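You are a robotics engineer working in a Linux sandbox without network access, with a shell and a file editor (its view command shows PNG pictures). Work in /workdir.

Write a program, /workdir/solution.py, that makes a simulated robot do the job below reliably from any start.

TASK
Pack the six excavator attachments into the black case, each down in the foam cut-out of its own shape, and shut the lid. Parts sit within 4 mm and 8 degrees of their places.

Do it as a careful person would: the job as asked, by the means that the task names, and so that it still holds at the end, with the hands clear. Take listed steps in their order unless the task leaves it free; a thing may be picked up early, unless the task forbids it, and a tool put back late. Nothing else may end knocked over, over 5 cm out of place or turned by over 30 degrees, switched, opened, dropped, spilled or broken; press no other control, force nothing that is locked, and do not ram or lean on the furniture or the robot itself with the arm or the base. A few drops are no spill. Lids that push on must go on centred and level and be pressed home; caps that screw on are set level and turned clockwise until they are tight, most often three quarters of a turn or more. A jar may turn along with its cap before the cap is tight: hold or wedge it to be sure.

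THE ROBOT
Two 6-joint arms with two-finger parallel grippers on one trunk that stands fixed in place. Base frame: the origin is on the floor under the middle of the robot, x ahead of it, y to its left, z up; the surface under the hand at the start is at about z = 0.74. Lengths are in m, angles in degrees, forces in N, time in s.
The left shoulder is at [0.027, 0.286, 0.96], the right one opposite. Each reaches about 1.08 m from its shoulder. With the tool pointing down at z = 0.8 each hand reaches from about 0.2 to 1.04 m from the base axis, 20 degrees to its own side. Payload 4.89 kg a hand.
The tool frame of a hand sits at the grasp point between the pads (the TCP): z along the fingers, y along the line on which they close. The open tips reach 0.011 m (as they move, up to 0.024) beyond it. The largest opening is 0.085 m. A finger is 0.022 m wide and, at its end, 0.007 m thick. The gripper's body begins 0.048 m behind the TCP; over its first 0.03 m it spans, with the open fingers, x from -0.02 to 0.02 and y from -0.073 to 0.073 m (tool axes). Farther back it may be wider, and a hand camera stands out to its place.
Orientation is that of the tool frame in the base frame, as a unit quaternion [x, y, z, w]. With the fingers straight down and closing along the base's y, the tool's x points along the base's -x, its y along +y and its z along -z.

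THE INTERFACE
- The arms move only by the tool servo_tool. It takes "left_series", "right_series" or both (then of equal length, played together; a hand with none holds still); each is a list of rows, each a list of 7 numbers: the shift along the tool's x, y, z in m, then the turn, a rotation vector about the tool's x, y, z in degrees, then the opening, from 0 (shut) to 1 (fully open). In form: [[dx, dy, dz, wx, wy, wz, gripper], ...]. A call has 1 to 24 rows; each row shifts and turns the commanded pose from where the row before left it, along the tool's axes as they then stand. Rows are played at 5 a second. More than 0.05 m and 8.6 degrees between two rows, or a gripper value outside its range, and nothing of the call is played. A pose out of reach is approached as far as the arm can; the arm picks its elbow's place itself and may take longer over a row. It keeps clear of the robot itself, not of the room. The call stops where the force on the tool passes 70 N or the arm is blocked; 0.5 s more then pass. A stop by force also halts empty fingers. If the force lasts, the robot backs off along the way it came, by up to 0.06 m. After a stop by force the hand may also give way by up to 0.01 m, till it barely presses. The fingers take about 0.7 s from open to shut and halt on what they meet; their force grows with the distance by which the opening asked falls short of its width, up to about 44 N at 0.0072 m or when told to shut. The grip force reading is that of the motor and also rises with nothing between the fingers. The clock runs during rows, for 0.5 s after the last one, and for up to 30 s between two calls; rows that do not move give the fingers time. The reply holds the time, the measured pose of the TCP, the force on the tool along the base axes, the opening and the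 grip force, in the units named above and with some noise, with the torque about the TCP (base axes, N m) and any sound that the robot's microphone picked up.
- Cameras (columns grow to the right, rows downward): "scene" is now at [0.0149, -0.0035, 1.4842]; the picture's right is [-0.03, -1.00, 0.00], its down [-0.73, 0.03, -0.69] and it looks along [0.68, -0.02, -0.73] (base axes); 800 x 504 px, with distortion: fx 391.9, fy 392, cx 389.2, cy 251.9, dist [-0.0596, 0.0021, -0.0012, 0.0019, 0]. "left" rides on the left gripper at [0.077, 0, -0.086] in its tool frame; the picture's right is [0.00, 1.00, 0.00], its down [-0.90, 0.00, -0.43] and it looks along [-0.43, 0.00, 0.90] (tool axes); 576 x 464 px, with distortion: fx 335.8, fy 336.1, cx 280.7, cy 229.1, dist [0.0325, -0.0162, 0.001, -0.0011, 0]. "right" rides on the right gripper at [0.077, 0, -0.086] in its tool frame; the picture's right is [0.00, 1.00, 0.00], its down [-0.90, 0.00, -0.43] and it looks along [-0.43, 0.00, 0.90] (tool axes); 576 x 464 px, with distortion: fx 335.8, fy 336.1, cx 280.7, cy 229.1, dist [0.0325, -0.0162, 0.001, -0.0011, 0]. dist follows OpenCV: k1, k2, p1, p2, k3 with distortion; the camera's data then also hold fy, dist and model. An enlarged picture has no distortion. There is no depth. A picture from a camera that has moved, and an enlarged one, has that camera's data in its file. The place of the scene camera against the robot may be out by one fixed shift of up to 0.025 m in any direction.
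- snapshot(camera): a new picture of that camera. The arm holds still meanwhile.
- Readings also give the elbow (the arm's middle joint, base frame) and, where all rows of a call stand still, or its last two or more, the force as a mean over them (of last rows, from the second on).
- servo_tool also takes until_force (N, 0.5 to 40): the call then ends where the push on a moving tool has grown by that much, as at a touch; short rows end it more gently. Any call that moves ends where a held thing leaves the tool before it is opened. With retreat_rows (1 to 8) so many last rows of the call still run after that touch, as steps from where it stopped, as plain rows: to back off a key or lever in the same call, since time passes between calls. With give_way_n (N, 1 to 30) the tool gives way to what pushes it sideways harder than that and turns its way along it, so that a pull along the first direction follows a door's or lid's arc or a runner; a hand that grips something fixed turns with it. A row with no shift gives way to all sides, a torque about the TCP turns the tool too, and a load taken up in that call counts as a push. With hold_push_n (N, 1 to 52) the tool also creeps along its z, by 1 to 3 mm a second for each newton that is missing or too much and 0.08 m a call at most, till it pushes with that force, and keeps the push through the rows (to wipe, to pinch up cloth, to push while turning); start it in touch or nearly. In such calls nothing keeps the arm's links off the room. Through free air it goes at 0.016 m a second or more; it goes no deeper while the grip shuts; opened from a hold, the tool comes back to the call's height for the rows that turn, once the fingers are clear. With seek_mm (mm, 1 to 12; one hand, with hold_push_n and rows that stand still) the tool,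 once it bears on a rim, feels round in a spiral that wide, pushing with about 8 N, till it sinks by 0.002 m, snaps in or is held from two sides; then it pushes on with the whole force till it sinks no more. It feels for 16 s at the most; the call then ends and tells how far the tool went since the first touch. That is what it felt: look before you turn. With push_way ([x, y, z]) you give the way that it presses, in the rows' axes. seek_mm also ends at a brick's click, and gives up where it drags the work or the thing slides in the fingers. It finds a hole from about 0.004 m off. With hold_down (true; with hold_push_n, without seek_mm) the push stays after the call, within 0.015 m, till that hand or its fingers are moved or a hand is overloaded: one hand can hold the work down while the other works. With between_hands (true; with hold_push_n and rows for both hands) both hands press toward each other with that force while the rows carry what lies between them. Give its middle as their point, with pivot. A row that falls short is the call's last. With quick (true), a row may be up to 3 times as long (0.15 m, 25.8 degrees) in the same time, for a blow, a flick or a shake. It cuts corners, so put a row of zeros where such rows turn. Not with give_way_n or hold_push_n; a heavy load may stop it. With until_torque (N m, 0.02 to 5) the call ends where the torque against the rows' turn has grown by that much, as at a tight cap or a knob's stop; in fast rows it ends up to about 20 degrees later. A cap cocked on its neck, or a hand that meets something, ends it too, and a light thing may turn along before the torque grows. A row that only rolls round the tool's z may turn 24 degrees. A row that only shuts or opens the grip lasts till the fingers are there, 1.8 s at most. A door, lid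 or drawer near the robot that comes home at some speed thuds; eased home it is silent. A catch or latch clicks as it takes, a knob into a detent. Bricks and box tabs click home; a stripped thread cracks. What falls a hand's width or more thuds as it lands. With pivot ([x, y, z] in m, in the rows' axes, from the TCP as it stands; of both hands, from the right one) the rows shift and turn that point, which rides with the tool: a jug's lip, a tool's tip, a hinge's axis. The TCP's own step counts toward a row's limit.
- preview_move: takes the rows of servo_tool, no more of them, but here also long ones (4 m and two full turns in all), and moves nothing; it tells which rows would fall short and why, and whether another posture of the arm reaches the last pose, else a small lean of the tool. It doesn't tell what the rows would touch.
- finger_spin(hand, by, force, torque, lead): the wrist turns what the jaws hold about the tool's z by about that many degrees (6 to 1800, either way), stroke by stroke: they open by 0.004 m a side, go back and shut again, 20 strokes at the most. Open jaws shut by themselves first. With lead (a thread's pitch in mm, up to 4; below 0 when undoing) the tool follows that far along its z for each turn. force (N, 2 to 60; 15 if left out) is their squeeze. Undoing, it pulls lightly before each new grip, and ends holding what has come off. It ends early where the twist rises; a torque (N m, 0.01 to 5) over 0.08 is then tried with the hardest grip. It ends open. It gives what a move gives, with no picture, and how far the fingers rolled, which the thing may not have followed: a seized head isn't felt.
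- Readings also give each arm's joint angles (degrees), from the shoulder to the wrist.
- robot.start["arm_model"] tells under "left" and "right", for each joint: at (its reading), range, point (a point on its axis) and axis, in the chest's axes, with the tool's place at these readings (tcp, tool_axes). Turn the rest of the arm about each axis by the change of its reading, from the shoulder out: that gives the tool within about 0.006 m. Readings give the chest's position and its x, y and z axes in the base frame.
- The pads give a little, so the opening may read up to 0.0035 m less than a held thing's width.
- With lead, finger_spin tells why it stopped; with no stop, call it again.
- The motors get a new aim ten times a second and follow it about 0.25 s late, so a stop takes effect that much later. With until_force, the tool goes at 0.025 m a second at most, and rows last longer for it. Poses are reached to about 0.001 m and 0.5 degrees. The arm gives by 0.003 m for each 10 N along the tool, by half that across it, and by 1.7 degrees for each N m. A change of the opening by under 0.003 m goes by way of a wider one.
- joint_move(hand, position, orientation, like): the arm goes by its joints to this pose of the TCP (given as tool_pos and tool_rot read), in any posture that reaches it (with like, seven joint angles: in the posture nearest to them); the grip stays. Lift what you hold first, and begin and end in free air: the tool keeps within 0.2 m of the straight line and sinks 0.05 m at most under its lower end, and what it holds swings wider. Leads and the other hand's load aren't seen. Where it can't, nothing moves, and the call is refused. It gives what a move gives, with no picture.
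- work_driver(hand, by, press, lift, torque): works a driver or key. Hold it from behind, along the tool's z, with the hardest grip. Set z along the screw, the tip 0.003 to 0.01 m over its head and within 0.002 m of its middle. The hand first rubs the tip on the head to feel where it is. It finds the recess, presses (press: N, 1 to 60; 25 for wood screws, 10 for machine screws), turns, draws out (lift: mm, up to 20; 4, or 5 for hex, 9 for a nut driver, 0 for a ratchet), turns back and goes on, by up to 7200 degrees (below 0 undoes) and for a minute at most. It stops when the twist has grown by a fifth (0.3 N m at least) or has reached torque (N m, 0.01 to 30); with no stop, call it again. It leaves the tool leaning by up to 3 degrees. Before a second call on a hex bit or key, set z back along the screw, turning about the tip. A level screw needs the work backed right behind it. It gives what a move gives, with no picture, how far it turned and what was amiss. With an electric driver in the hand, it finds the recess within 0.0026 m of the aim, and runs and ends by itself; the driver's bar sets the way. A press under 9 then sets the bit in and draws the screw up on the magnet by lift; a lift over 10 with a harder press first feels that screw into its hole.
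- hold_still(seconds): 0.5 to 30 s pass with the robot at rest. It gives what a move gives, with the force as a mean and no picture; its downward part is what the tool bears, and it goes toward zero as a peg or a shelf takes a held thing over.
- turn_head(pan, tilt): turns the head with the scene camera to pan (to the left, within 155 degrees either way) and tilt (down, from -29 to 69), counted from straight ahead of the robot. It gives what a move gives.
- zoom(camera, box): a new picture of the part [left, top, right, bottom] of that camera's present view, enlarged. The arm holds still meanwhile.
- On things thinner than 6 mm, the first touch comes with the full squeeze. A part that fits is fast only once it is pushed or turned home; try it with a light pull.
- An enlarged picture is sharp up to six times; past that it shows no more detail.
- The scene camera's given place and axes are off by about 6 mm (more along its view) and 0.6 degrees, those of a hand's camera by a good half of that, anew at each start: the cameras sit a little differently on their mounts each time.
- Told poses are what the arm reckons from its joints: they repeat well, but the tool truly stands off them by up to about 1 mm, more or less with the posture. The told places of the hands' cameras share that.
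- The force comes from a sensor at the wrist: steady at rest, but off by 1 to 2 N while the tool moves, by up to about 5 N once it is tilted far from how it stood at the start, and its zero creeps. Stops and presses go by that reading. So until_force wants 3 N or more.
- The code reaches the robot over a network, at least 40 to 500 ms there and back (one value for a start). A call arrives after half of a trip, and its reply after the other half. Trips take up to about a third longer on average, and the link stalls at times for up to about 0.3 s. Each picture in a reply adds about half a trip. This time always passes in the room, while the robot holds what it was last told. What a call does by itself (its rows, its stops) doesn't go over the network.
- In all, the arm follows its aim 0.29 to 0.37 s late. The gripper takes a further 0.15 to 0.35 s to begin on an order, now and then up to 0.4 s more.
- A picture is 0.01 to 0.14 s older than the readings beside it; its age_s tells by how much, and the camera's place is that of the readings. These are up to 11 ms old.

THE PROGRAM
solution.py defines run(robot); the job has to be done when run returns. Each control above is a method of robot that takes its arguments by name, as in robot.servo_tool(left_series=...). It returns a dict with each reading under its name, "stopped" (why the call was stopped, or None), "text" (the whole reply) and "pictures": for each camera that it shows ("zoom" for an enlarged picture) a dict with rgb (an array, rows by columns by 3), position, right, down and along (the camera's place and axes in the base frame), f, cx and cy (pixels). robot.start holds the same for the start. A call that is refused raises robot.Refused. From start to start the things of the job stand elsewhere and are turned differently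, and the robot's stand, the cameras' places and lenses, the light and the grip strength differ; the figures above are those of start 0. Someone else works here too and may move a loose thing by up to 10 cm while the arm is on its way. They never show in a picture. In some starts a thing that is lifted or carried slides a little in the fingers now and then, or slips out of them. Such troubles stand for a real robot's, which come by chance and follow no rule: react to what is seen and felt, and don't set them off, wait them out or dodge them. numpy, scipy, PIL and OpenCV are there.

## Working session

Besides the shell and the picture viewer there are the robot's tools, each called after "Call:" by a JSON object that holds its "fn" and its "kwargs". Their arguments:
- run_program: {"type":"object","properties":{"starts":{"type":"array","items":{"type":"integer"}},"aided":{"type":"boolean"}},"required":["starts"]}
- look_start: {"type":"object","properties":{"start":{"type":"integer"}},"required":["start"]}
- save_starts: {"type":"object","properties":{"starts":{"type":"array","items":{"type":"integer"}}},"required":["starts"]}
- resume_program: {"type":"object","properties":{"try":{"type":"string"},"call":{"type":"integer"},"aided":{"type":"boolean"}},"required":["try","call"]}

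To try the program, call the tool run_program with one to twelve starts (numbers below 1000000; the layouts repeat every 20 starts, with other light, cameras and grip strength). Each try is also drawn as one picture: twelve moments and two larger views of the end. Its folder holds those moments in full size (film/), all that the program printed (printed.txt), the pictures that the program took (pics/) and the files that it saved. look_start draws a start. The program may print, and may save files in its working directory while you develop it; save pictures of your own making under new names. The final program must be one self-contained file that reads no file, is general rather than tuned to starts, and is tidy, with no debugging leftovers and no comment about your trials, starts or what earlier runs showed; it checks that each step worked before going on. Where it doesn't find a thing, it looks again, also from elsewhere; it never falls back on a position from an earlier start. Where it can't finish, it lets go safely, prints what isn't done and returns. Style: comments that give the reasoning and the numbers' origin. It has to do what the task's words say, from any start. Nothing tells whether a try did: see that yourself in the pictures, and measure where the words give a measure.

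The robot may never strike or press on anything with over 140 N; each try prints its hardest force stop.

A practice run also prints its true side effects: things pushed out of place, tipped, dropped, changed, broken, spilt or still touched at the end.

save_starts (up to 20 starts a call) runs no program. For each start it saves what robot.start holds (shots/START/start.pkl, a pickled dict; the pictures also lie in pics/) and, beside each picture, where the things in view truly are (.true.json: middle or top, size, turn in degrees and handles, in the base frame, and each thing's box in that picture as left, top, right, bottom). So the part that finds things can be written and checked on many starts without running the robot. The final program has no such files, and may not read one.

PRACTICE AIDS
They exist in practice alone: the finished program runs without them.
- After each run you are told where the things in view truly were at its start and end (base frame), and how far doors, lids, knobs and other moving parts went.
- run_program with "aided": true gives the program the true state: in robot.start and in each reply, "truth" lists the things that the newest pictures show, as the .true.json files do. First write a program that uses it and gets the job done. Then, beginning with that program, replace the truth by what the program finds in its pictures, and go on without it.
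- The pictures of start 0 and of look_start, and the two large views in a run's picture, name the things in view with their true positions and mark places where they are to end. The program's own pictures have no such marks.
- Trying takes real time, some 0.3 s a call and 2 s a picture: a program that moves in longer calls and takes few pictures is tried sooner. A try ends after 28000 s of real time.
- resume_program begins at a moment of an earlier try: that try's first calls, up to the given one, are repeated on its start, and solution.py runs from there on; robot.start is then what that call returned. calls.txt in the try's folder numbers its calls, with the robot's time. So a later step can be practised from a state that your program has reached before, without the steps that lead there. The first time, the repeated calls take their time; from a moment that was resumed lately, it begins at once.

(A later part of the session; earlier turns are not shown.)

```bash
cd /workdir && cat src/00_head.py src/10_geometry.py
```

```text
"""Packs six excavator attachments into their foam cut-outs and shuts the case."""
import itertools
from collections import Counter, defaultdict, namedtuple
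from contextlib import suppress
from functools import lru_cache

import cv2
import numpy as np
from numpy.lib.stride_tricks import sliding_window_view
from scipy.optimize import least_squares
from scipy.sparse import csr_matrix
from scipy.sparse.csgraph import dijkstra
from scipy.spatial import cKDTree
from scipy.spatial.transform import Rotation

MM = 0.001
HANDS = ("left", "right")
TABLE_Z = 0.74  # from the job's description; the case's measured foot refines it


# ------------------------------------------------------------------ frames

def frame(R=None, p=(0, 0, 0)):
    T = np.eye(4)
    T[:3, 3] = p
    if R is not None:
        T[:3, :3] = R
    return T


def shift(x=0.0, y=0.0, z=0.0):
    return frame(p=(x, y, z))


def turn(axis, degrees):
    return frame(Rotation.from_euler(axis, degrees, degrees=True).as_matrix())


def flat(x, y, z, yaw):
    return shift(x, y, z) @ turn("z", yaw)


def twist(v):
    """The frame for six small numbers: a shift in m and a rotation vector in rad."""
    return frame(Rotation.from_rotvec(v[3:]).as_matrix(), v[:3])


def untwist(T):
    return np.r_[T[:3, 3], Rotation.from_matrix(T[:3, :3]).as_rotvec()]


def inv(T):
    return frame(T[:3, :3].T, -T[:3, :3].T @ T[:3, 3])


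def carry(T, points):
    return np.asarray(points) @ T[:3, :3].T + T[:3, 3]


def unit(v):
    return v / np.maximum(np.linalg.norm(v, axis=-1, keepdims=True), 1e-12)


def yaw_of(T):
    return np.degrees(np.arctan2(T[1, 0], T[0, 0]))


def tilt_of(T):
    return np.degrees(np.arccos(np.clip(T[2, 2], -1, 1)))


def level(T, z):
    return flat(*T[:2, 3], z, yaw_of(T))


def wrap(degrees):
    return (degrees + 180) % 360 - 180


def nearest(place, places):
    return min((np.linalg.norm(place - other) for other in places), default=np.inf)


def sides(count):
    """Turns that take count directions, spread evenly over the sphere by the golden angle, to the z axis."""
    return np.array([turn("y", np.degrees(np.arccos(1 - (2 * k + 1) / count))) @ turn("z", 137.508 * k) for k in range(count)])


def apart(A, B):
    """Distance (m) and angle (degrees) between two frames."""
    cosine = (np.trace(A[:3, :3].T @ B[:3, :3]) - 1) / 2
    return np.linalg.norm(A[:3, 3] - B[:3, 3]), np.degrees(np.arccos(np.clip(cosine, -1, 1)))


# ------------------------------------------------------------------ shapes
# All sizes of things are in mm. They were measured by fitting these outlines
# to enlarged hand-camera pictures taken from many sides; good to about 0.3 mm.

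def ring(x, y, r, n=12, start=0.0):
    a = np.radians(start + np.arange(n) * 360 / n)
    return np.c_[x + r * np.cos(a), y + r * np.sin(a)]


def rect(x0, x1, y0, y1):
    return [(x0, y0), (x1, y0), (x1, y1), (x0, y1)]


def rounded(x0, x1, y0, y1, r=3.5):
    centres = [(x1 - r, y1 - r), (x0 + r, y1 - r), (x0 + r, y0 + r), (x1 - r, y0 + r)]
    return np.vstack([ring(x, y, r, 8, 90 * k)[:3] for k, (x, y) in enumerate(centres)])


def anticlockwise(outline):
    p = np.array(outline, float)
    q = np.roll(p, -1, 0)
    return p if (p[:, 0] * q[:, 1] - p[:, 1] * q[:, 0]).sum() > 0 else p[::-1]


def within(outline, points):
    a, b = outline, np.roll(outline, -1, 0)
    x, y = points[:, :1], points[:, 1:2]
    cross = a[:, 0] + (b[:, 0] - a[:, 0]) * (y - a[:, 1]) / (b[:, 1] - a[:, 1] + 1e-12)
    return (((a[:, 1] > y) != (b[:, 1] > y)) & (x < cross)).sum(1) % 2 == 1


def along_edges(A, B, step):
    """Points every step along the edges A-B: their edge numbers, places and directions."""
    counts = np.maximum(1, np.round(np.linalg.norm(B - A, axis=1) / step).astype(int))
    edge = np.repeat(np.arange(len(A)), counts)
    t = np.concatenate([(np.arange(n) + 0.5) / n for n in counts])
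    return edge, A[edge] + (B - A)[edge] * t[:, None], unit(B - A)[edge]


class Prism:
    """A convex outline drawn out along an axis. Painted ones bear the part's own colour."""

    def __init__(self, axis, lo, hi, outline, painted=True):
        p = anticlockwise(outline)
        n = len(p)
        d = np.roll(p, -1, 0) - p
        order = {"z": [0, 1, 2], "y": [0, 2, 1], "x": [2, 0, 1]}[axis]
        heights = np.repeat(sorted((lo, hi)), n)
        self.painted = painted
        self.corners = np.c_[np.r_[p, p], heights][:, order] * MM
        sides = unit(np.c_[d[:, 1], -d[:, 0], np.zeros(n)])
        self.normals = np.r_[sides, [[0, 0, -1], [0, 0, 1]]][:, order]
        self.offsets = (self.normals @ self.corners.T).max(1)
        i, j = np.arange(n), (np.arange(n) + 1) % n
        # Each edge: its two corners and the two faces that meet in it.
        self.edges = np.r_[np.c_[i, j, i, 0 * i + n], np.c_[i + n, j + n, i, 0 * i + n + 1], np.c_[j, j + n, i, j]]

    def crossing(self, points, eye, grow=0.0):
        """Where the lines from points (0) to eye (1) leave it; 0 for those that miss it."""
        room = self.offsets + grow - points @ self.normals.T
        rate = (eye - points) @ self.normals.T
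        t = room / np.where(np.abs(rate) < 1e-12, 1e-12, rate)
        enter, leave = np.where(rate < -1e-12, t, 0).max(1), np.where(rate >= -1e-12, t, 1).min(1)
        return np.where(enter < leave, leave, 0)


class Shape:
    """A thing made of prisms, with points along its edges for fitting it to pictures."""

    def __init__(self, prisms, step=1.2 * MM):
        self.prisms = prisms
        self.corners = np.vstack([p.corners for p in prisms])
        self.middle = (self.corners.min(0) + self.corners.max(0)) / 2
        self.radius = np.linalg.norm(self.corners - self.middle, axis=1).max()
        A, B = (np.vstack([p.corners[p.edges[:, k]] for p in prisms]) for k in (0, 1))
        edge, self.points, self.ways = along_edges(A, B, step)
        self.faces = [np.vstack([p.normals[p.edges[:, k]] for p in prisms])[edge] for k in (2, 3)]
        self.sharp = (self.faces[0] * self.faces[1]).sum(1) < 0.75  # facets of round things make no edge

    def hides(self, points, eye, grow):
        return np.any([prism.crossing(points, eye, grow) for prism in self.prisms], 0)

    def centre(self):
        """The centre of its volume, which stands in for that of its weight."""
        grid = self.middle + np.array(list(itertools.product(np.arange(-self.radius, self.radius, 2.5 * MM), repeat=3)))
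        return grid[np.any([(grid @ p.normals.T < p.offsets).all(1) for p in self.prisms], 0)].mean(0)

    def patches(self, eye):
        """Points 5 mm apart on a screen through its middle that faces eye: those where eye sees paint,
        those where it sees bare metal, and those up to 10 mm outside the outline."""
        across = np.linalg.svd([eye - self.middle])[2][1:]
        steps = np.arange(-self.radius - 0.012, self.radius + 0.012, 0.005)
        screen = self.middle + np.array(list(itertools.product(steps, steps))) @ across
        crossings = np.array([prism.crossing(2 * screen - eye, eye) for prism in self.prisms])
        hit, painted = crossings.any(0), np.array([prism.painted for prism in self.prisms])[crossings.argmax(0)]
        near = cv2.dilate(hit.reshape(len(steps), -1).astype(np.uint8), np.ones((5, 5))).ravel() > 0
        return screen[hit & painted], screen[hit & ~painted], screen[near & ~hit]

    def edges(self, eye):
        """The edges seen from eye: points, directions, weights, and the sign of their contrast (0: any)."""
        a, b = (((eye - self.points) * face).sum(1) > 0 for face in self.faces)
        i = np.flatnonzero((a != b) | (a & b & self.sharp))
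        i = i[~self.hides(self.points[i], eye, -0.3 * MM)]
        # Outlines show more surely than creases between two faces of one colour.
        return self.points[i], self.ways[i], np.where((a != b)[i], 1.0, 0.5), np.zeros(len(i))


def mirrored(half):
    return half + [(-x, z) for x, z in half[::-1]]


def bracket(middle, inner, outer, cheek, pins, painted=True):
    """Two cheeks, one over the other, with steel pins through them."""
    return ([Prism("z", middle + s * inner, middle + s * outer, cheek, painted) for s in (1, -1)]
            + [Prism("z", middle - outer - 1, middle + outer + 1, ring(x, y, 3.05), False) for x, y in pins])


BREAKER = Shape(
    bracket(16, 10.2, 13.7, rounded(-70.1, -56.9, -18.7, 18.7), [(-64.3, 11), (-64.3, -11)], False)
    + [Prism("z", 0.3, 31.7, rect(-56.9, -52.3, -21.9, 21.9), False),
       Prism("z", 1, 31, [(-52.3, 16.8), (9.4, 16.8), (29.6, 9.6), (29.6, -9.6), (9.4, -16.8), (-52.3, -16.8)]),
       Prism("x", 29.6, 35.7, ring(0, 16, 6.9), False),
       Prism("x", 35.7, 61.7, ring(0, 16, 4.1), False),
       Prism("y", -1, 1, [(61.7, 12), (70, 15), (70, 17), (61.7, 20)], False),
       Prism("z", 30, 32, rect(-38.4, -6.3, -6.1, 6.1), False)]
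    + [Prism("z", 30, 32.8, ring(x, y, 2.1, 6), False) for x in (-44.3, -22.4, 1.6) for y in (12, -12)])

RIPPER = Shape(
    bracket(16.2, 12.1, 15.7, rounded(-47, -34, -12.9, 22.7), [(-41.1, 15.9), (-41.1, -6.1)])
    + [Prism("z", 0.4, 32, rect(-34, -28.3, -14.9, 24.6)),
       Prism("z", 4.9, 27.5, [(-28.3, -7.1), (9.7, 3), (14.1, 21.8), (-28.3, 22.8)]),
       Prism("z", 4.9, 27.5, [(9.7, 3), (28.1, -4.1), (39.6, 7.7), (14.1, 21.8)]),
       Prism("z", 0.6, 31.8, [(-28.3, -3.3), (7.9, 6.5), (9.7, 17.9), (-28.3, 18.9)]),
       Prism("z", 9.4, 23, [(28.1, -4.1), (43.7, -24.9), (46.5, -23.2), (39.6, 7.7)], False)])

BUCKET = Shape(
    bracket(17, 8, 11.8, rounded(-36.5, -5.1, 19.1, 28.8, 3), [(-30.8, 24), (-10.8, 24)])
    + [Prism("z", 0.2, 33.8, [(-43.9, 0.1), (-39.9, -18.5), (-23.2, -29.2), (31.1, -29.2), (23.4, -16.4),
                              (-8.9, 19.1), (-33.6, 19.1)])]
    + [Prism("z", z - 3.4, z + 3.4, [(25.9, -29.3), (45, -28.7), (45, -27.7), (25.9, -23.2)])
       for z in (4.5, 17, 29.5)])

COUPLER = Shape(
    bracket(15.8, 10.7, 15.3,
            [(-25.9, -10), (19.7, -10), (23, -9), (25, -6.6), (28.2, 1.7), (28.7, 5.4), (27.4, 8.4), (19, 17.5),
             (15.8, 20), (12.2, 20.9), (-14.1, 20.9), (-17.5, 19.9), (-19.5, 17), (-28.6, -6.5), (-28.5, -9)],
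            [(-11.1, 14), (10.9, 14)])
    + [Prism("z", 3.6, 28, [(-25.9, -10), (-23.9, -20.8), (-11.2, -20.8), (-15.1, -10)]),
       Prism("z", 3.6, 28, [(6.9, -10), (9, -20.8), (21.6, -20.8), (17.8, -10)]),
       Prism("z", 5.1, 26.5, rect(-19.5, 18.3, -6.6, 7.6), False)])

COMPACTOR = Shape(
    [Prism("y", -22.9, 22.9, mirrored([(29.9, 0.3), (36.8, 5.3), (36.1, 7.2)]), False),
     Prism("z", 31.4, 34.2, rect(-19.9, 19.9, -21.8, 21.8))]
    + [prism for s in (1, -1) for prism in (
        Prism("y", s * 18.9, s * 21.8, mirrored([(27.5, 9.1), (19.9, 34.2)])),
        Prism("y", s * 9.1, s * 12.8, rounded(-16.8, 16.8, 34.2, 46.1)),
        Prism("y", -13.8, 13.8, ring(s * 11, 40.3, 3.05), False))])

MAGNET = Shape([Prism("z", 2.6, 21.7, ring(0, 0, 27, 32)), Prism("z", 0, 2.6, ring(0, 0, 26.5, 32), False),
                Prism("z", 21, 36.8, ring(0, 0, 11.05, 20)), Prism("z", 36, 43, ring(0, 0, 4.05), False)])

# The case's frame: origin on the table under its middle, x along the hinge, y towards the hinge.
FLOOR, FOAM, RIM = 12.2, 27.9, 32.0  # heights of the cut-outs' floor, the foam's top and the rim
RIM_OUTSIDE, RIM_INSIDE = (150.5, 105.5), (143.4, 98.5)  # half lengths
CUT_OUTS = {name: anticlockwise(outline) * MM for name, outline in {
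    "breaker": [(-131.5, 35.3), (-127.9, 31.9), (-118.7, 31.9), (-118.7, 28.6), (-110.5, 28.6), (-110.5, 33.6),
                (-49.8, 33.6), (-28.5, 41), (-28.5, 43.6), (-22.5, 43.6), (-22.5, 46.6), (11.5, 46.6),
                (11.5, 57.5), (-22.5, 57.5), (-22.5, 60.5), (-28.5, 60.5), (-28.5, 63.1), (-49.8, 70.5),
                (-110.5, 70.5), (-110.5, 75.5), (-118.7, 75.5), (-118.7, 72.2), (-127.9, 72.2), (-131.5, 68.8)],
    "bucket": [(33.9, 49), (38.7, 29), (56.2, 18.3), (126.5, 18.9), (126.5, 22.4), (108.6, 26.7), (103.9, 34.3),
               (74.3, 66.8), (76.2, 69.4), (76.3, 76.1), (72.9, 79.5), (45.3, 79.5), (41.9, 76.6), (41.8, 69.8),
               (43.8, 67.1)],
    "ripper": [(-119.2, -84), (-115.8, -87.4), (-83.9, -87.4), (-80.8, -84), (-80.8, -74.6), (-78.6, -74.6),
               (-78.6, -65.5), (-86.9, -65.5), (-96.5, -29.1), (-89.9, -12), (-68.1, 4.7), (-71.5, 9.7),
               (-104, 2.3), (-118.5, -24.6), (-119.5, -65.5), (-121.5, -65.5), (-121.5, -74.6), (-119.2, -74.6)],
    "compactor": rect(-51.5, -2.5, -83.5, -6.5),
    "magnet": ring(40, -55, 29.05, 16, 11.25),
    "coupler": [(91.6, -61.4), (93.7, -66.8), (120, -77), (124.4, -76.9), (124.9, -74.4), (136.5, -72.1),
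                (136.5, -56.2), (125.6, -59.4), (125.6, -41.3), (136.5, -39.1), (136.5, -23.1), (125.6, -26.8),
                (123.7, -21.4), (110.6, -16.4), (105.4, -17.5), (93.7, -28.4), (91.6, -33.4)]}.items()}

# The lid's frame: origin on the hinge; at 0 degrees its axes are the case's.
HINGE = shift(0, 108 * MM, RIM * MM)
LID_OPEN = 100.0  # it rests on its stop
LID_FRONT, LID_THICK = -213.5, 37.5
LIP = (-25, 25, -225, LID_FRONT, 8, 12)  # the finger lip in the middle of the lid's front


def box(x0, x1, y0, y1, z0, z1):
    return Prism("z", z0, z1, rect(x0, x1, y0, y1))


LID = Shape([box(-150.5, 150.5, LID_FRONT, -2.5, 0, LID_THICK), box(*LIP)], 3 * MM)
# It is a shallow tray, and the fingers' knuckles may reach into it: top, four walls, lip and latches.
LID_BOXES = [box(-150.5, 150.5, LID_FRONT, -2.5, 24, LID_THICK), box(*LIP),
             box(-150.5, 150.5, LID_FRONT, -206, 0, 24), box(-150.5, 150.5, -10, -2.5, 0, 24),
             box(-150.5, -143, LID_FRONT, -2.5, 0, 24), box(143, 150.5, LID_FRONT, -2.5, 0, 24),
             box(-104, -78, -216.5, LID_FRONT, 0, 17), box(78, 104, -216.5, LID_FRONT, 0, 17)]
BASE_BOXES = [box(-150.5, 150.5, -105.5, 105.5, 0, FOAM),
              box(-150.5, 150.5, -108.5, -98.5, 0, RIM), box(-150.5, 150.5, 98.5, 111, 0, RIM),
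              box(-150.5, -143.4, -105.5, 105.5, 0, RIM), box(143.4, 150.5, -105.5, 105.5, 0, RIM)]
BASE = Shape(BASE_BOXES, 1.0)


def lid_frame(case, degrees=LID_OPEN):
    return case @ HINGE @ turn("x", -degrees)


# A grip in a part's frame (mm): where the middle between the fingertips goes, the direction in which
# the fingers close, the width between them, and a penalty for a less sure hold. The tips stay 19 mm
# or more over the part's foot, since the cut-outs are 15.7 mm deep and have no room for fingers.
Grip = namedtuple("Grip", "x y z direction width penalty")
# seat: where the part's outline has the same 1.5 mm of room all round in its cut-out.
# turns: the turns about its upright that leave it the same.
Part = namedtuple("Part", "name shape colour seat turns grips")
PARTS = [
    Part("compactor", COMPACTOR, "orange", flat(-27 * MM, -45 * MM, FLOOR * MM, 90), (0, 180),
         [Grip(0, 0, 22, 90, 43.6, 0), Grip(0, 0, 22, 0, 39.8, 2)]),
    Part("breaker", BREAKER, "yellow", flat(-59.8 * MM, 52.05 * MM, FLOOR * MM, 0), (0,),
         [Grip(-16, 0, 19, 90, 33.6, 0), Grip(-2, 0, 19, 90, 33.6, 1), Grip(-32, 0, 19, 90, 33.6, 1)]),
    Part("bucket", BUCKET, "grey", flat(79.7 * MM, 49.2 * MM, FLOOR * MM, 0), (0,),
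         [Grip(-15.5, -0.2, 19.5, 90, 58, 0), Grip(-16.2, -8.65, 21, 42.3, 48.3, 4)]),
    Part("ripper", RIPPER, "red", flat(-95.1 * MM, -38.8 * MM, FLOOR * MM, 90), (0,),
         [Grip(-31.1, 4.85, 19, 90, 39.5, 0), Grip(7.7, 10.8, 18.5, 88.7, 22.5, 1)]),
    Part("coupler", COUPLER, "blue", flat(114.1 * MM, -46.9 * MM, FLOOR * MM, 90), (0,),
         [Grip(1.7, 3.6, 20, -21.1, 50, 0), Grip(10.5, 0.05, 22, 90, 41.7, 2), Grip(-12.5, 0.05, 22, 90, 41.7, 2)]),
    Part("magnet", MAGNET, "green", flat(40 * MM, -55 * MM, FLOOR * MM, 0), tuple(range(0, 360, 30)),
         [Grip(0, 0, 27, 0, 22.1, 0)]),
]
```

```bash
cd /workdir && cat src/20_vision.py
```

```text
# ------------------------------------------------------------------ pictures

def told_pose(picture):
    axes = np.c_[picture["right"], picture["down"], picture["along"]]
    return frame(Rotation.from_matrix(axes).as_matrix(), picture["position"])


class Camera:
    """A camera's lens, its told place on its carrier, and the measured correction of that place."""

    def __init__(self, name, picture, carrier=np.eye(4)):
        self.name = name
        self.f, self.centre = picture["f"], np.array([picture["cx"], picture["cy"]])
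        self.size = np.array(picture["rgb"].shape[1::-1])
        self.mount = inv(carrier) @ told_pose(picture)
        self.fix = np.eye(4)

    def pixels(self, carrier, points):
        p = carry(inv(carrier @ self.mount), points)
        return p[:, :2] / np.maximum(p[:, 2:], 0.02) * self.f + self.centre

    def box(self, carrier, points):
        """The part of the picture that holds these points; all of it if they are None or out of sight."""
        if points is not None:
            pixels = self.pixels(carrier, points)
            lo, hi = np.clip(pixels.min(0) - 12, 0, self.size), np.clip(pixels.max(0) + 12, 0, self.size)
            if (hi - lo).min() > 50:
                return np.r_[lo, hi].astype(int).tolist()
        return [0, 0, *self.size.tolist()]


class View:
    """An enlarged picture (these have no distortion). own lists what of the robot stands in it."""

    def __init__(self, picture, camera, own=()):
        self.camera, self.own = camera, list(own)
        self.rgb, self.told = picture["rgb"], told_pose(picture)
        self.f, self.centre = picture["f"], np.array([picture["cx"], picture["cy"]])
        self.size = np.array(self.rgb.shape[1::-1])
        # The square root evens out the contrast of edges in light and in shade.
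        self.smooth = cv2.GaussianBlur(np.sqrt(self.rgb.astype(np.float32) / 255 + 0.01), (0, 0), 0.7)
        self.wood = wood_tone(tones(self.rgb[::4, ::4]))

    @property
    def pose(self):
        return self.told @ self.camera.fix

    def pixels(self, seen):
        """Pixels of points given in the camera's frame, and whether they are in the picture."""
        pixels = seen[:, :2] / np.maximum(seen[:, 2:], 1e-3) * self.f + self.centre
        return pixels, ((pixels > 3) & (pixels < self.size - 4)).all(1) & (seen[:, 2] > 0.02)

    def find_edges(self, pixels, normals, signs, reach):
        """How far along its normal, within reach pixels, each point has an edge, and how strong that is."""
        steps = np.arange(-reach - 1, reach + 1.01, 0.5)
        lines = pixels[:, None] + normals[:, None] * steps[:, None]
        tangents = (normals[:, ::-1] * (1, -1))[:, None]
        profile = sum(cv2.remap(self.smooth, (lines + k * tangents).astype(np.float32), None, cv2.INTER_LINEAR,
                                borderMode=cv2.BORDER_REPLICATE) for k in range(-2, 3)) / 5
        slope, steps = profile[:, 2:] - profile[:, :-2], steps[2:-2]
        contrast = np.sqrt((slope ** 2).mean(2)) * (signs[:, None] * slope.sum(2) >= 0)
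        before, peak, after = contrast[:, :-2], contrast[:, 1:-1], contrast[:, 2:]
        # 0.006 is just above the grain; a near edge is preferred to a somewhat stronger one farther off.
        merit = ((peak > before) & (peak >= after) & (peak > 0.006)) * peak ** 0.7 * np.exp(-1.65 * (steps / reach) ** 2)
        best = np.arange(len(pixels)), merit.argmax(1)
        a, b, c = before[best], peak[best], after[best]
        offset = steps[best[1]] + 0.25 * (a - c) / np.minimum(a - 2 * b + c, -1e-9)
        return np.where(merit[best] > 0, offset, 0), np.minimum(1, b / 0.035) * (merit[best] > 0)


# Colours are told by log(R/G) and log(B/G), which shade does not change. The paints' hues (degrees,
# in that plane, about grey), their tolerance and their least strength were read off pictures.
PAINTS = {"red": (-9, 19, 0.25), "orange": (-47, 17, 0.6), "yellow": (-80, 15, 0.7), "green": (-146, 30, 0.22),
          "blue": (130, 30, 0.25)}
WOOD_TO_GREY = np.array([-0.11, 0.26])


def tones(rgb):
    r, g, b = np.moveaxis(np.log(rgb.astype(np.float32) + 4), -1, 0)
    return np.stack([r - g, b - g, g], -1)


def wood_tone(tone):
    """The table's tone in a picture; it stands in for the camera's white balance and exposure."""
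    wood = (np.abs(tone[..., 0] - 0.13) < 0.14) & (np.abs(tone[..., 1] + 0.31) < 0.16) & (tone[..., 2] > 4.2)
    return np.median(tone[wood], 0) if wood.mean() > 0.03 else np.r_[-WOOD_TO_GREY, 5.2]


def coloured(tone, colour):
    """Which tones, counted from the wood's, are of a colour."""
    off_grey = tone[..., :2] - WOOD_TO_GREY
    strength = np.linalg.norm(off_grey, axis=-1)
    if colour == "grey":  # nearer to grey than to the wood, or darker than any shadow on it
        nearer = tone[..., :2] @ WOOD_TO_GREY > 0.5 * WOOD_TO_GREY @ WOOD_TO_GREY
        return (nearer & (strength < 0.3) & (tone[..., 2] < -0.15)) | ((strength < 0.3) & (tone[..., 2] < -1.1))
    hue, tolerance, least = PAINTS[colour]
    return (np.abs(wrap(np.degrees(np.arctan2(off_grey[..., 1], off_grey[..., 0])) - hue)) < tolerance) & (strength > least)


class Plan:
    """A picture redrawn from straight above, true to scale on the level z. Rows run along y."""

    def __init__(self, view, middle, half, z, cell, blockers=()):
        self.eye, self.z, self.cell = view.pose[:3, 3], z, cell
        self.corner = np.asarray(middle)[:2] - half
        x, y = np.meshgrid(*(self.corner[k] + np.arange(0, 2 * np.resize(half, 2)[k], cell) for k in (0, 1)))
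        pixels, shown = view.pixels(carry(inv(view.pose), np.c_[x.ravel(), y.ravel(), np.full(x.size, z)]))
        self.rgb = cv2.remap(cv2.blur(view.rgb, (3, 3)), pixels.reshape(*x.shape, 2).astype(np.float32), None, cv2.INTER_LINEAR)
        self.tone = tones(self.rgb) - view.wood
        covered = np.zeros(x.shape, np.float32)
        for pose, shape in view.own + list(blockers):
            covered += self.shadow(pose, shape.prisms)
        self.known = shown.reshape(x.shape) & (cv2.blur(covered, (3, 3)) == 0)

    def cells(self, points, corner):
        """Where points appear on the level, in cells from corner."""
        d = points - self.eye
        return (self.eye[:2] + d[:, :2] * (self.z - self.eye[2]) / np.minimum(d[:, 2:], -0.003) - corner) / self.cell

    def shadow(self, pose, prisms):
        mask = np.zeros(self.rgb.shape[:2], np.float32)
        for prism in prisms:
            hull = cv2.convexHull(self.cells(carry(pose, prism.corners), self.corner).astype(np.float32))
            cv2.fillConvexPoly(mask, np.round(hull * 8).astype(np.int32), 1.0, shift=3)
        return mask


def overlap(image, template):
    return cv2.matchTemplate(image.astype(np.float32), template.astype(np.float32), cv2.TM_CCORR)


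def leading(candidates, count, angle=20, distance=0.02):
    """The best few of (score, pose) that differ from each other."""
    kept = []
    for score, pose in sorted(candidates, key=lambda c: -c[0]):
        if all(d > distance or a > angle for d, a in (apart(pose, other) for _, other in kept)):
            kept.append((score, pose))
            if len(kept) == count:
                break
    return kept


# ------------------------------------------------------------------ fitting shapes to edges

class Foam:
    """The edges of the open case: its rim and the cut-outs that are still empty."""

    def __init__(self, names):
        self.names = list(names)
        loops = [(CUT_OUTS[name], z, name) for name in self.names for z in (FOAM, FLOOR)]
        loops += [(np.array(rect(-x, x, -y, y)) * MM, RIM, name)
                  for name, (x, y) in (("inside", RIM_INSIDE), ("outside", RIM_OUTSIDE))]
        self.loops = []
        for outline, z, name in loops:
            corners = np.c_[outline, np.full(len(outline), z * MM)]
            self.loops.append((name, z, *along_edges(corners, np.roll(corners, -1, 0), 2 * MM)[1:]))

    def edges(self, eye):
        """As Shape.edges. Going out of a loop it gets darker from a cut-out's light floor, and lighter
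        from its wall to the foam's top and from the foam to the rim."""
        found = []
        for name, z, points, ways in self.loops:
            rise = (eye - points) / (eye - points)[:, 2:]
            outward = rise[:, 0] * ways[:, 1] - rise[:, 1] * ways[:, 0]  # above 0: seen from outside the loop
            if name == "inside":
                seen, sign = outward > 0.02, 1
            elif name == "outside":
                seen, sign = outward < -0.02, 0
            elif z == FLOOR:
                seen, sign = (outward < -0.08) & within(CUT_OUTS[name], points + rise * (FOAM - FLOOR) * MM), -1
            else:
                seen, sign = (outward > 0.02) | (outward < -0.1), -np.sign(outward)
            found.append((points[seen], ways[seen], np.ones(seen.sum()), (sign + 0 * outward)[seen]))
        return tuple(np.concatenate(column) for column in zip(*found))


def hidden(points, eye, blockers):
    """Which points lie behind blockers, a list of (pose, shape)."""
    mask = np.zeros(len(points), bool)
    for pose, shape in blockers:
        mask[~mask] = shape.hides(carry(inv(pose), points[~mask]), carry(inv(pose), eye), 1.5 * MM)
    return mask


def visible_edges(eye, shape, pose, blockers):
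    edges = shape.edges(carry(inv(pose), eye))
    free = ~hidden(carry(pose, edges[0]), eye, blockers)
    return [column[free] for column in edges]


def spread(mm, degrees):
    return np.r_[np.resize(mm, 3) * MM, np.radians(np.resize(degrees, 3))]


# support: the share of its edges in sight that the picture bears out (0.6 to 0.9 where a thing is, under
# 0.45 where it is not); seen: how many edge points are in sight.
Fit = namedtuple("Fit", "pose support seen")


def edge_misses(view, shape, poses, reach, blockers):
    """For each edge point in sight of the shape at poses[0]: how far (m) the picture's edge lies from it, that
    edge's strength, the point's weight, a pixel's size there, and how far it moves for each of the other poses."""
    edges = visible_edges(view.pose[:3, 3], shape, poses[0], view.own + list(blockers))
    to_camera = inv(view.pose) @ poses
    pixels, shown = view.pixels(carry(to_camera[0], edges[0]))
    if not shown.any():
        return np.zeros((0, 3 + len(poses)))
    points, ways, weights, signs, pixels = (column[shown] for column in (*edges, pixels))
    normals = unit(view.pixels(carry(to_camera[0], points + 1e-4 * ways))[0] - pixels)[:, ::-1] * (-1, 1)
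    pixel = np.median(carry(to_camera[0], points)[:, 2]) / view.f
    offsets, strengths = view.find_edges(pixels, normals, signs, max(2.5, reach / pixel))
    moves = [((view.pixels(carry(T, points))[0] - pixels) * normals).sum(1) * pixel for T in to_camera[1:]]
    return np.column_stack([offsets * pixel, strengths, weights, np.full(len(points), pixel), *moves])


def fit(views, shape, guess, freedom, reach, blockers=(), axes=None):
    """Lays a shape's edges on those of one or more pictures. It may move by about freedom along and about
    axes (its own if None). The search for edges narrows from reach to 1 mm."""
    axes = guess if axes is None else axes
    held, x = inv(axes) @ guess, np.zeros(6)
    for width in np.r_[np.geomspace(reach, 1 * MM, 1 + int(2.5 * np.log2(reach / MM))), 1 * MM]:
        poses = np.array([axes @ twist(x + dx) @ held for dx in np.eye(7)[:, 1:] * 1e-6])
        table = np.vstack([edge_misses(view, shape, poses, width, blockers) for view in views])
        if len(table) < 10:
            return Fit(guess, 0.0, 0)
        (offsets, strengths, weights, pixel), slopes = table[:, :4].T, table[:, 4:] / 1e-6
        dx = np.zeros(6)
        for _ in range(4):
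            # Neighbouring points err alike, so each counts as good to 0.5 mm only; far misses fade out.
            misses = slopes @ dx - offsets
            w = weights * strengths / (1 + (misses / np.maximum(0.45 * width, pixel)) ** 2) ** 2
            w /= np.maximum(0.5 * MM, pixel) ** 2
            dx = np.linalg.solve((slopes.T * w) @ slopes + np.diag(freedom ** -2.0),
                                 slopes.T @ (w * offsets) - x / freedom ** 2)
        x = x + dx
    borne = weights * strengths * (np.abs(misses) < np.maximum(0.6 * MM, pixel))
    return Fit(axes @ twist(x) @ held, borne.sum() / max(weights.sum(), 30), len(table))


# ------------------------------------------------------------------ finding things

# The part of the table that the arms reach with the tool pointing down: middle and half lengths.
WORK_MIDDLE, WORK_HALF = np.array([0.72, 0.0]), np.array([0.4, 0.68])


def relief(grey, known, cell):
    """Brightness against that of the surroundings, about 2 cm around."""
    def blur(image):
        return cv2.GaussianBlur(image.astype(np.float32), (0, 0), 0.018 / cell)
    return np.clip(grey - blur(grey * known) / np.maximum(blur(known), 1e-3), -0.6, 0.6) * known


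def find_case(view, foam, table_z, near=None):
    """Looks for the pattern of dark foam, bright rim and light cut-out floors, then fits their edges."""
    cell, half = 3 * MM, 0.2
    middle, reach = (WORK_MIDDLE, np.array([0.5, 0.6])) if near is None else (near[:2, 3], half + 0.14)
    plan = Plan(view, middle, reach, table_z + FOAM * MM, cell)
    image = relief(plan.tone[..., 2], plan.known, cell)
    size = (int(2 * half / cell),) * 2
    candidates = []
    for yaw in np.arange(0, 360, 4) if near is None else yaw_of(near) + np.arange(-44, 45, 4):
        case = flat(*middle, table_z, yaw)

        def drawn(outline, z):
            cells = plan.cells(carry(case, np.c_[outline, np.full(len(outline), z * MM)]), middle - half)
            return cv2.fillPoly(np.zeros(size, np.float32), [np.round(cells * 8).astype(np.int32)], 1.0, shift=3)
        whole, inside = (drawn(np.array(rect(-x, x, -y, y)) * MM, RIM) for x, y in (RIM_OUTSIDE, RIM_INSIDE))
        floors = sum(drawn(CUT_OUTS[name], FOAM) * drawn(CUT_OUTS[name], FLOOR) for name in foam.names)
        filled = sum(drawn(CUT_OUTS[name], FOAM) for name in CUT_OUTS if name not in foam.names)
        window = whole * (1 - filled)
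        pattern = relief(whole - inside + 0.7 * floors, window > 0, cell)
        score = overlap(image, pattern) / np.sqrt((overlap(image ** 2, window) + 20) * (pattern ** 2).sum())
        _, best, _, at = cv2.minMaxLoc(score)
        candidates.append((best, flat(*(plan.corner + np.array(at) * cell + half), table_z, yaw)))
    # The height is left free: the head camera's told place may be out by 25 mm.
    fits = [fit([view], foam, pose, spread((20, 20, 20), (0.5, 0.5, 5)), 8 * MM, [(lid_frame(pose), LID)])
            for _, pose in leading(candidates, 3)]
    return max(fits, key=lambda f: f.support * min(f.seen, 400))


def paint_in(plan, colour, case):
    """Where a plan shows a part's colour. On the case, grey counts only where it is lighter than the foam
    and less beige than the cut-outs' floors."""
    paint = coloured(plan.tone, colour) & plan.known
    if colour == "grey":
        on_case = cv2.dilate(plan.shadow(case, BASE_BOXES), np.ones((3, 3))) * plan.known > 0
        foam = np.median(plan.tone[on_case, 2]) if on_case.any() else 0
        paint &= ~on_case | ((plan.tone[..., 2] > foam + 0.25) & (plan.tone[..., 1] > WOOD_TO_GREY[1] - 0.06))
    return paint


def blobs(view, part, case, blockers, middle, half):
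    """Places where the picture has a patch of the part's colour and about its size, largest first."""
    cell, speck = 2.5 * MM, 5 if part.colour == "grey" else 2  # the case's rim is grey too, but narrow
    plan = Plan(view, middle, half, case[2, 3] + FOAM * MM, cell, blockers)
    mask = cv2.morphologyEx(paint_in(plan, part.colour, case).astype(np.uint8), cv2.MORPH_OPEN, np.ones((speck, speck)))
    _, _, stats, centres = cv2.connectedComponentsWithStats(cv2.morphologyEx(mask, cv2.MORPH_CLOSE, np.ones((3, 3))))
    area = stats[1:, cv2.CC_STAT_AREA] * cell ** 2
    # The parts show 2 to 70 square cm of paint, by how they lie and by the slant of the view.
    return [plan.corner + centres[1 + i] * cell for i in np.argsort(-area) if 1.2e-4 * speck ** 2 / 4 < area[i] < 1.2e-2]


class Clues:
    """What a picture shows of a part around a place, in layers on a grid of 2 mm: edges in eight
    directions, the part's paint, bare metal, and what is in sight. A pose is tried on all cells at once."""
    CELL, HALF, SLACK = 2 * MM, 0.12, 0.03

    def __init__(self, view, part, place, case, blockers):
        self.part, self.case, self.eye = part, case, view.pose[:3, 3]
        self.plan = plan = Plan(view, place, self.HALF + self.SLACK, case[2, 3] + FOAM * MM, self.CELL / 2, blockers)
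        self.place = np.r_[place, plan.z]
        dx, dy = (cv2.Sobel(np.sqrt(plan.rgb / np.float32(255) + 0.01), -1, k, 1 - k, scale=0.25) for k in (1, 0))
        slopes = [np.sqrt(((dy * np.cos(a) - dx * np.sin(a)) ** 2).mean(2)) for a in np.arange(8) * np.pi / 8]
        # An edge counts 2 mm to each side, and for less where edges crowd.
        edges = [np.clip((slopes[k] - slopes[k - 4]) / 0.04, 0, 1) * plan.known for k in range(8)]
        edges = [cv2.blur(cv2.dilate(e, np.ones((4, 4))), (3, 3)) for e in edges]
        layers = [e - 0.5 * cv2.blur(e, (21, 21)) for e in edges]
        metal = coloured(plan.tone, "grey") * plan.known * (1 - 0.5 * plan.shadow(case, BASE_BOXES))  # foam is grey too
        layers += [paint_in(plan, part.colour, case), metal, plan.known]
        layers = np.array([cv2.resize(np.float32(layer), None, fx=0.5, fy=0.5, interpolation=cv2.INTER_AREA) for layer in layers])
        self.windows = sliding_window_view(layers, (int(2 * self.SLACK / self.CELL) + 1,) * 2, (1, 2))

    def cells(self, points):
        return self.plan.cells(points, self.place[:2] - self.HALF) / 2

    def total(self, layer, points):
        """The sum of a layer's values under the points, for each shift of them."""
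        columns, rows = np.clip(np.round(self.cells(points)), 0, self.windows.shape[1] - 1).astype(int).T
        return self.windows[layer, rows, columns].sum(0)

    def likeness(self, pose, patches):
        """1 where outline and colour cover each other exactly. What is out of sight counts a quarter
        against it, so that an outline cannot win by lying there."""
        paint, metal, outside = (carry(pose, points) for points in patches)
        hits, whole = self.total(8, paint) + self.total(9, metal), np.r_[paint, metal]
        return 2 * hits / (0.25 * len(whole) + 0.75 * self.total(10, whole) + hits + self.total(8, np.r_[metal, outside]))

    def resting(self, attitude, place):
        """The part in this attitude on the table or the foam, with its middle on the line of sight through place."""
        shape = self.part.shape
        middle, foot = carry(attitude, shape.middle), carry(attitude, shape.corners)[:, 2].min()
        z = self.case[2, 3] + np.interp(off_case(self.case, place), (0, 0.03), (FOAM * MM, 0)) + middle[2] - foot
        return shift(*(self.eye + (place - self.eye) * (z - self.eye[2]) / (place[2] - self.eye[2]) - middle)) @ attitude

    def matches(self, attitudes, spins=(0,)):
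        """(score, pose) for each attitude, spun about the line of sight by each of spins."""
        shape, found = self.part.shape, []
        spins = [twist(np.r_[0, 0, 0, unit(self.eye - self.place) * np.radians(spin)]) for spin in spins]
        for attitude in attitudes:
            eye = carry(inv(self.resting(attitude, self.place)), self.eye)
            patches, edges = shape.patches(eye), shape.edges(eye)
            points, ways = (column[::1 + len(column) // 90] for column in edges[:2])
            for spin in spins:
                pose = self.resting(spin @ attitude, self.place)
                d = self.cells(carry(pose, points + 1e-4 * ways)) - self.cells(carry(pose, points))
                directions = np.round(np.arctan2(d[:, 1], d[:, 0]) * 8 / np.pi).astype(int) % 8
                score = self.likeness(pose, patches) + 1.5 * self.total(directions, carry(pose, points)) / len(points)
                _, best, _, at = cv2.minMaxLoc(score)
                found.append((best, self.resting(pose, self.place + np.r_[np.array(at) * self.CELL - self.SLACK, 0])))
        return found

    def judge(self, pose):
        """The likeness at this very pose, and the share of the part that is in sight."""
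        patches = self.part.shape.patches(carry(inv(pose), self.eye))
        whole, unshifted = carry(pose, np.vstack(patches[:2])), (self.windows.shape[3] // 2,) * 2
        return self.likeness(pose, patches)[unshifted], self.total(10, whole)[unshifted] / len(whole)


def off_case(case, points):
    """How far points lie outside the case's outline, seen from above; below 0 inside."""
    return (np.abs(carry(inv(case), points)[..., :2]) - np.array(RIM_OUTSIDE) * MM).max(-1)


def refine(views, part, guess, case, blockers):
    """Fits a part's edges, starting from guess. One picture tells distance and tilt less well than the rest,
    so off the case it is taken to touch the table, and to stand level unless another pose fits clearly better."""
    shape, table_z, blockers = part.shape, case[2, 3], [*blockers, (case, BASE)]

    def height(pose):
        return carry(pose, shape.corners)[:, 2].min() - table_z

    def lowered(pose):
        ray = unit(carry(pose, shape.middle) - views[0].pose[:3, 3])
        way = (0, 0, 1) + 25 * ray * ray[2]  # the error along the line of sight is some five times that across it
        return shift(*-way / way[2] * height(pose)) @ pose
    free = Fit(guess, 0.0, 0)
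    for _ in range(4):  # a guess that is well off takes several rounds
        last, free = free, fit(views, shape, free.pose, spread(8, 8), 5 * MM, blockers, free.pose @ shift(*shape.middle))
        if free.support < max(0.3, last.support + 0.02) or free.support > 0.75:
            break
    if off_case(case, carry(free.pose, shape.corners)).min() < 0 and 8 * MM < height(free.pose) < 0.065:
        return free
    for start in (guess, free.pose):
        if tilt_of(start) < 10:
            standing = fit(views, shape, level(lowered(start), table_z), spread((8, 8, 0.5), (0.3, 0.3, 8)), 4 * MM, blockers)
            if standing.support > free.support - 0.05:
                return standing
    return Fit(lowered(free.pose), free.support * (abs(height(free.pose)) < 0.03), free.seen)


# merit is 1.05 to 1.5 where a part is, and mostly under 1 where it is not.
Find = namedtuple("Find", "pose support merit")


def find_part(view, part, place, case, blockers, any_way=False):
    """Poses near place in which the part may stand upright or, if asked, lie in any way; the best first."""
    clues = Clues(view, part, place, case, blockers)
    yaws = [0] if len(part.turns) > 2 else np.arange(0, 360 / len(part.turns), 7.5)
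    matches = leading(clues.matches([turn("z", yaw) for yaw in yaws]), 3)
    poses = [pose for score, pose in matches if score > matches[0][0] - 0.1]
    if any_way:  # 160 sides lie 16 degrees apart
        facing = frame(Rotation.align_vectors([unit(clues.eye - clues.place)], [(0, 0, 1)])[0].as_matrix())
        poses += [pose for _, pose in leading(clues.matches(facing @ sides(160), np.arange(0, 360, 9)), 16)]
    finds = []
    for pose, support, _ in (refine([view], part, pose, case, blockers) for pose in poses):
        likeness, shown = clues.judge(pose)
        # A corner of an outline fits many things. An upright part is likelier than one that
        # looks much the same upside down.
        finds.append(Find(pose, support, 0.6 * likeness + support - 1.5 * max(0, 0.8 - shown) - tilt_of(pose) / 1600))
    return sorted(finds, key=lambda f: -f.merit)


def lid_angle(view, case, angles):
    """The lid's angle, searched around the given ones, and its support."""
    only_hinge = spread(0.7, (3, 0.1, 0.1))
    best = max((fit([view], LID, lid_frame(case, angle), only_hinge, 5 * MM, [(case, BASE)]) for angle in angles),
               key=lambda f: f.support)
    lid = inv(case) @ best.pose
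    return np.degrees(np.arctan2(lid[1, 2], lid[2, 2])), best.support


def calibrate(sightings, table_z):
    """Corrects the hand cameras' places from (view, the case's pose as it found it); gives the case's pose.
    Seen with the hand turned various ways, the case stays put only if the correction is right."""
    cameras = list(dict.fromkeys(view.camera for view, _ in sightings))
    seen = [inv(view.pose) @ pose for view, pose in sightings]
    middle = np.mean([pose[:3, 3] for _, pose in sightings], 0)
    # Upright views cannot tell the table's height from a camera's, so the given height stands
    # unless they differ from it by more than the camera can be off.
    guess = flat(*middle[:2], table_z if abs(middle[2] - table_z) < 0.01 else middle[2], yaw_of(sightings[0][1]))

    def misfit(x):
        case, fixes = guess @ twist(x[:6]), x[6:].reshape(-1, 6)
        errors = [untwist(inv(case) @ view.told @ twist(fixes[cameras.index(view.camera)]) @ pose)
                  for (view, _), pose in zip(sightings, seen)]
        return np.r_[x[:6] / spread((50, 50, 0.3), (0.03, 0.03, 10)), (fixes / spread(3, 0.4)).ravel(),
                     (np.array(errors) / spread(0.5, 0.12)).ravel()]
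    x = least_squares(misfit, np.zeros(6 + 6 * len(cameras)), loss="soft_l1", f_scale=2, x_scale=0.003).x
    for camera, fix in zip(cameras, x[6:].reshape(-1, 6)):
        camera.fix = twist(fix)
    return guess @ twist(x[:6])
```

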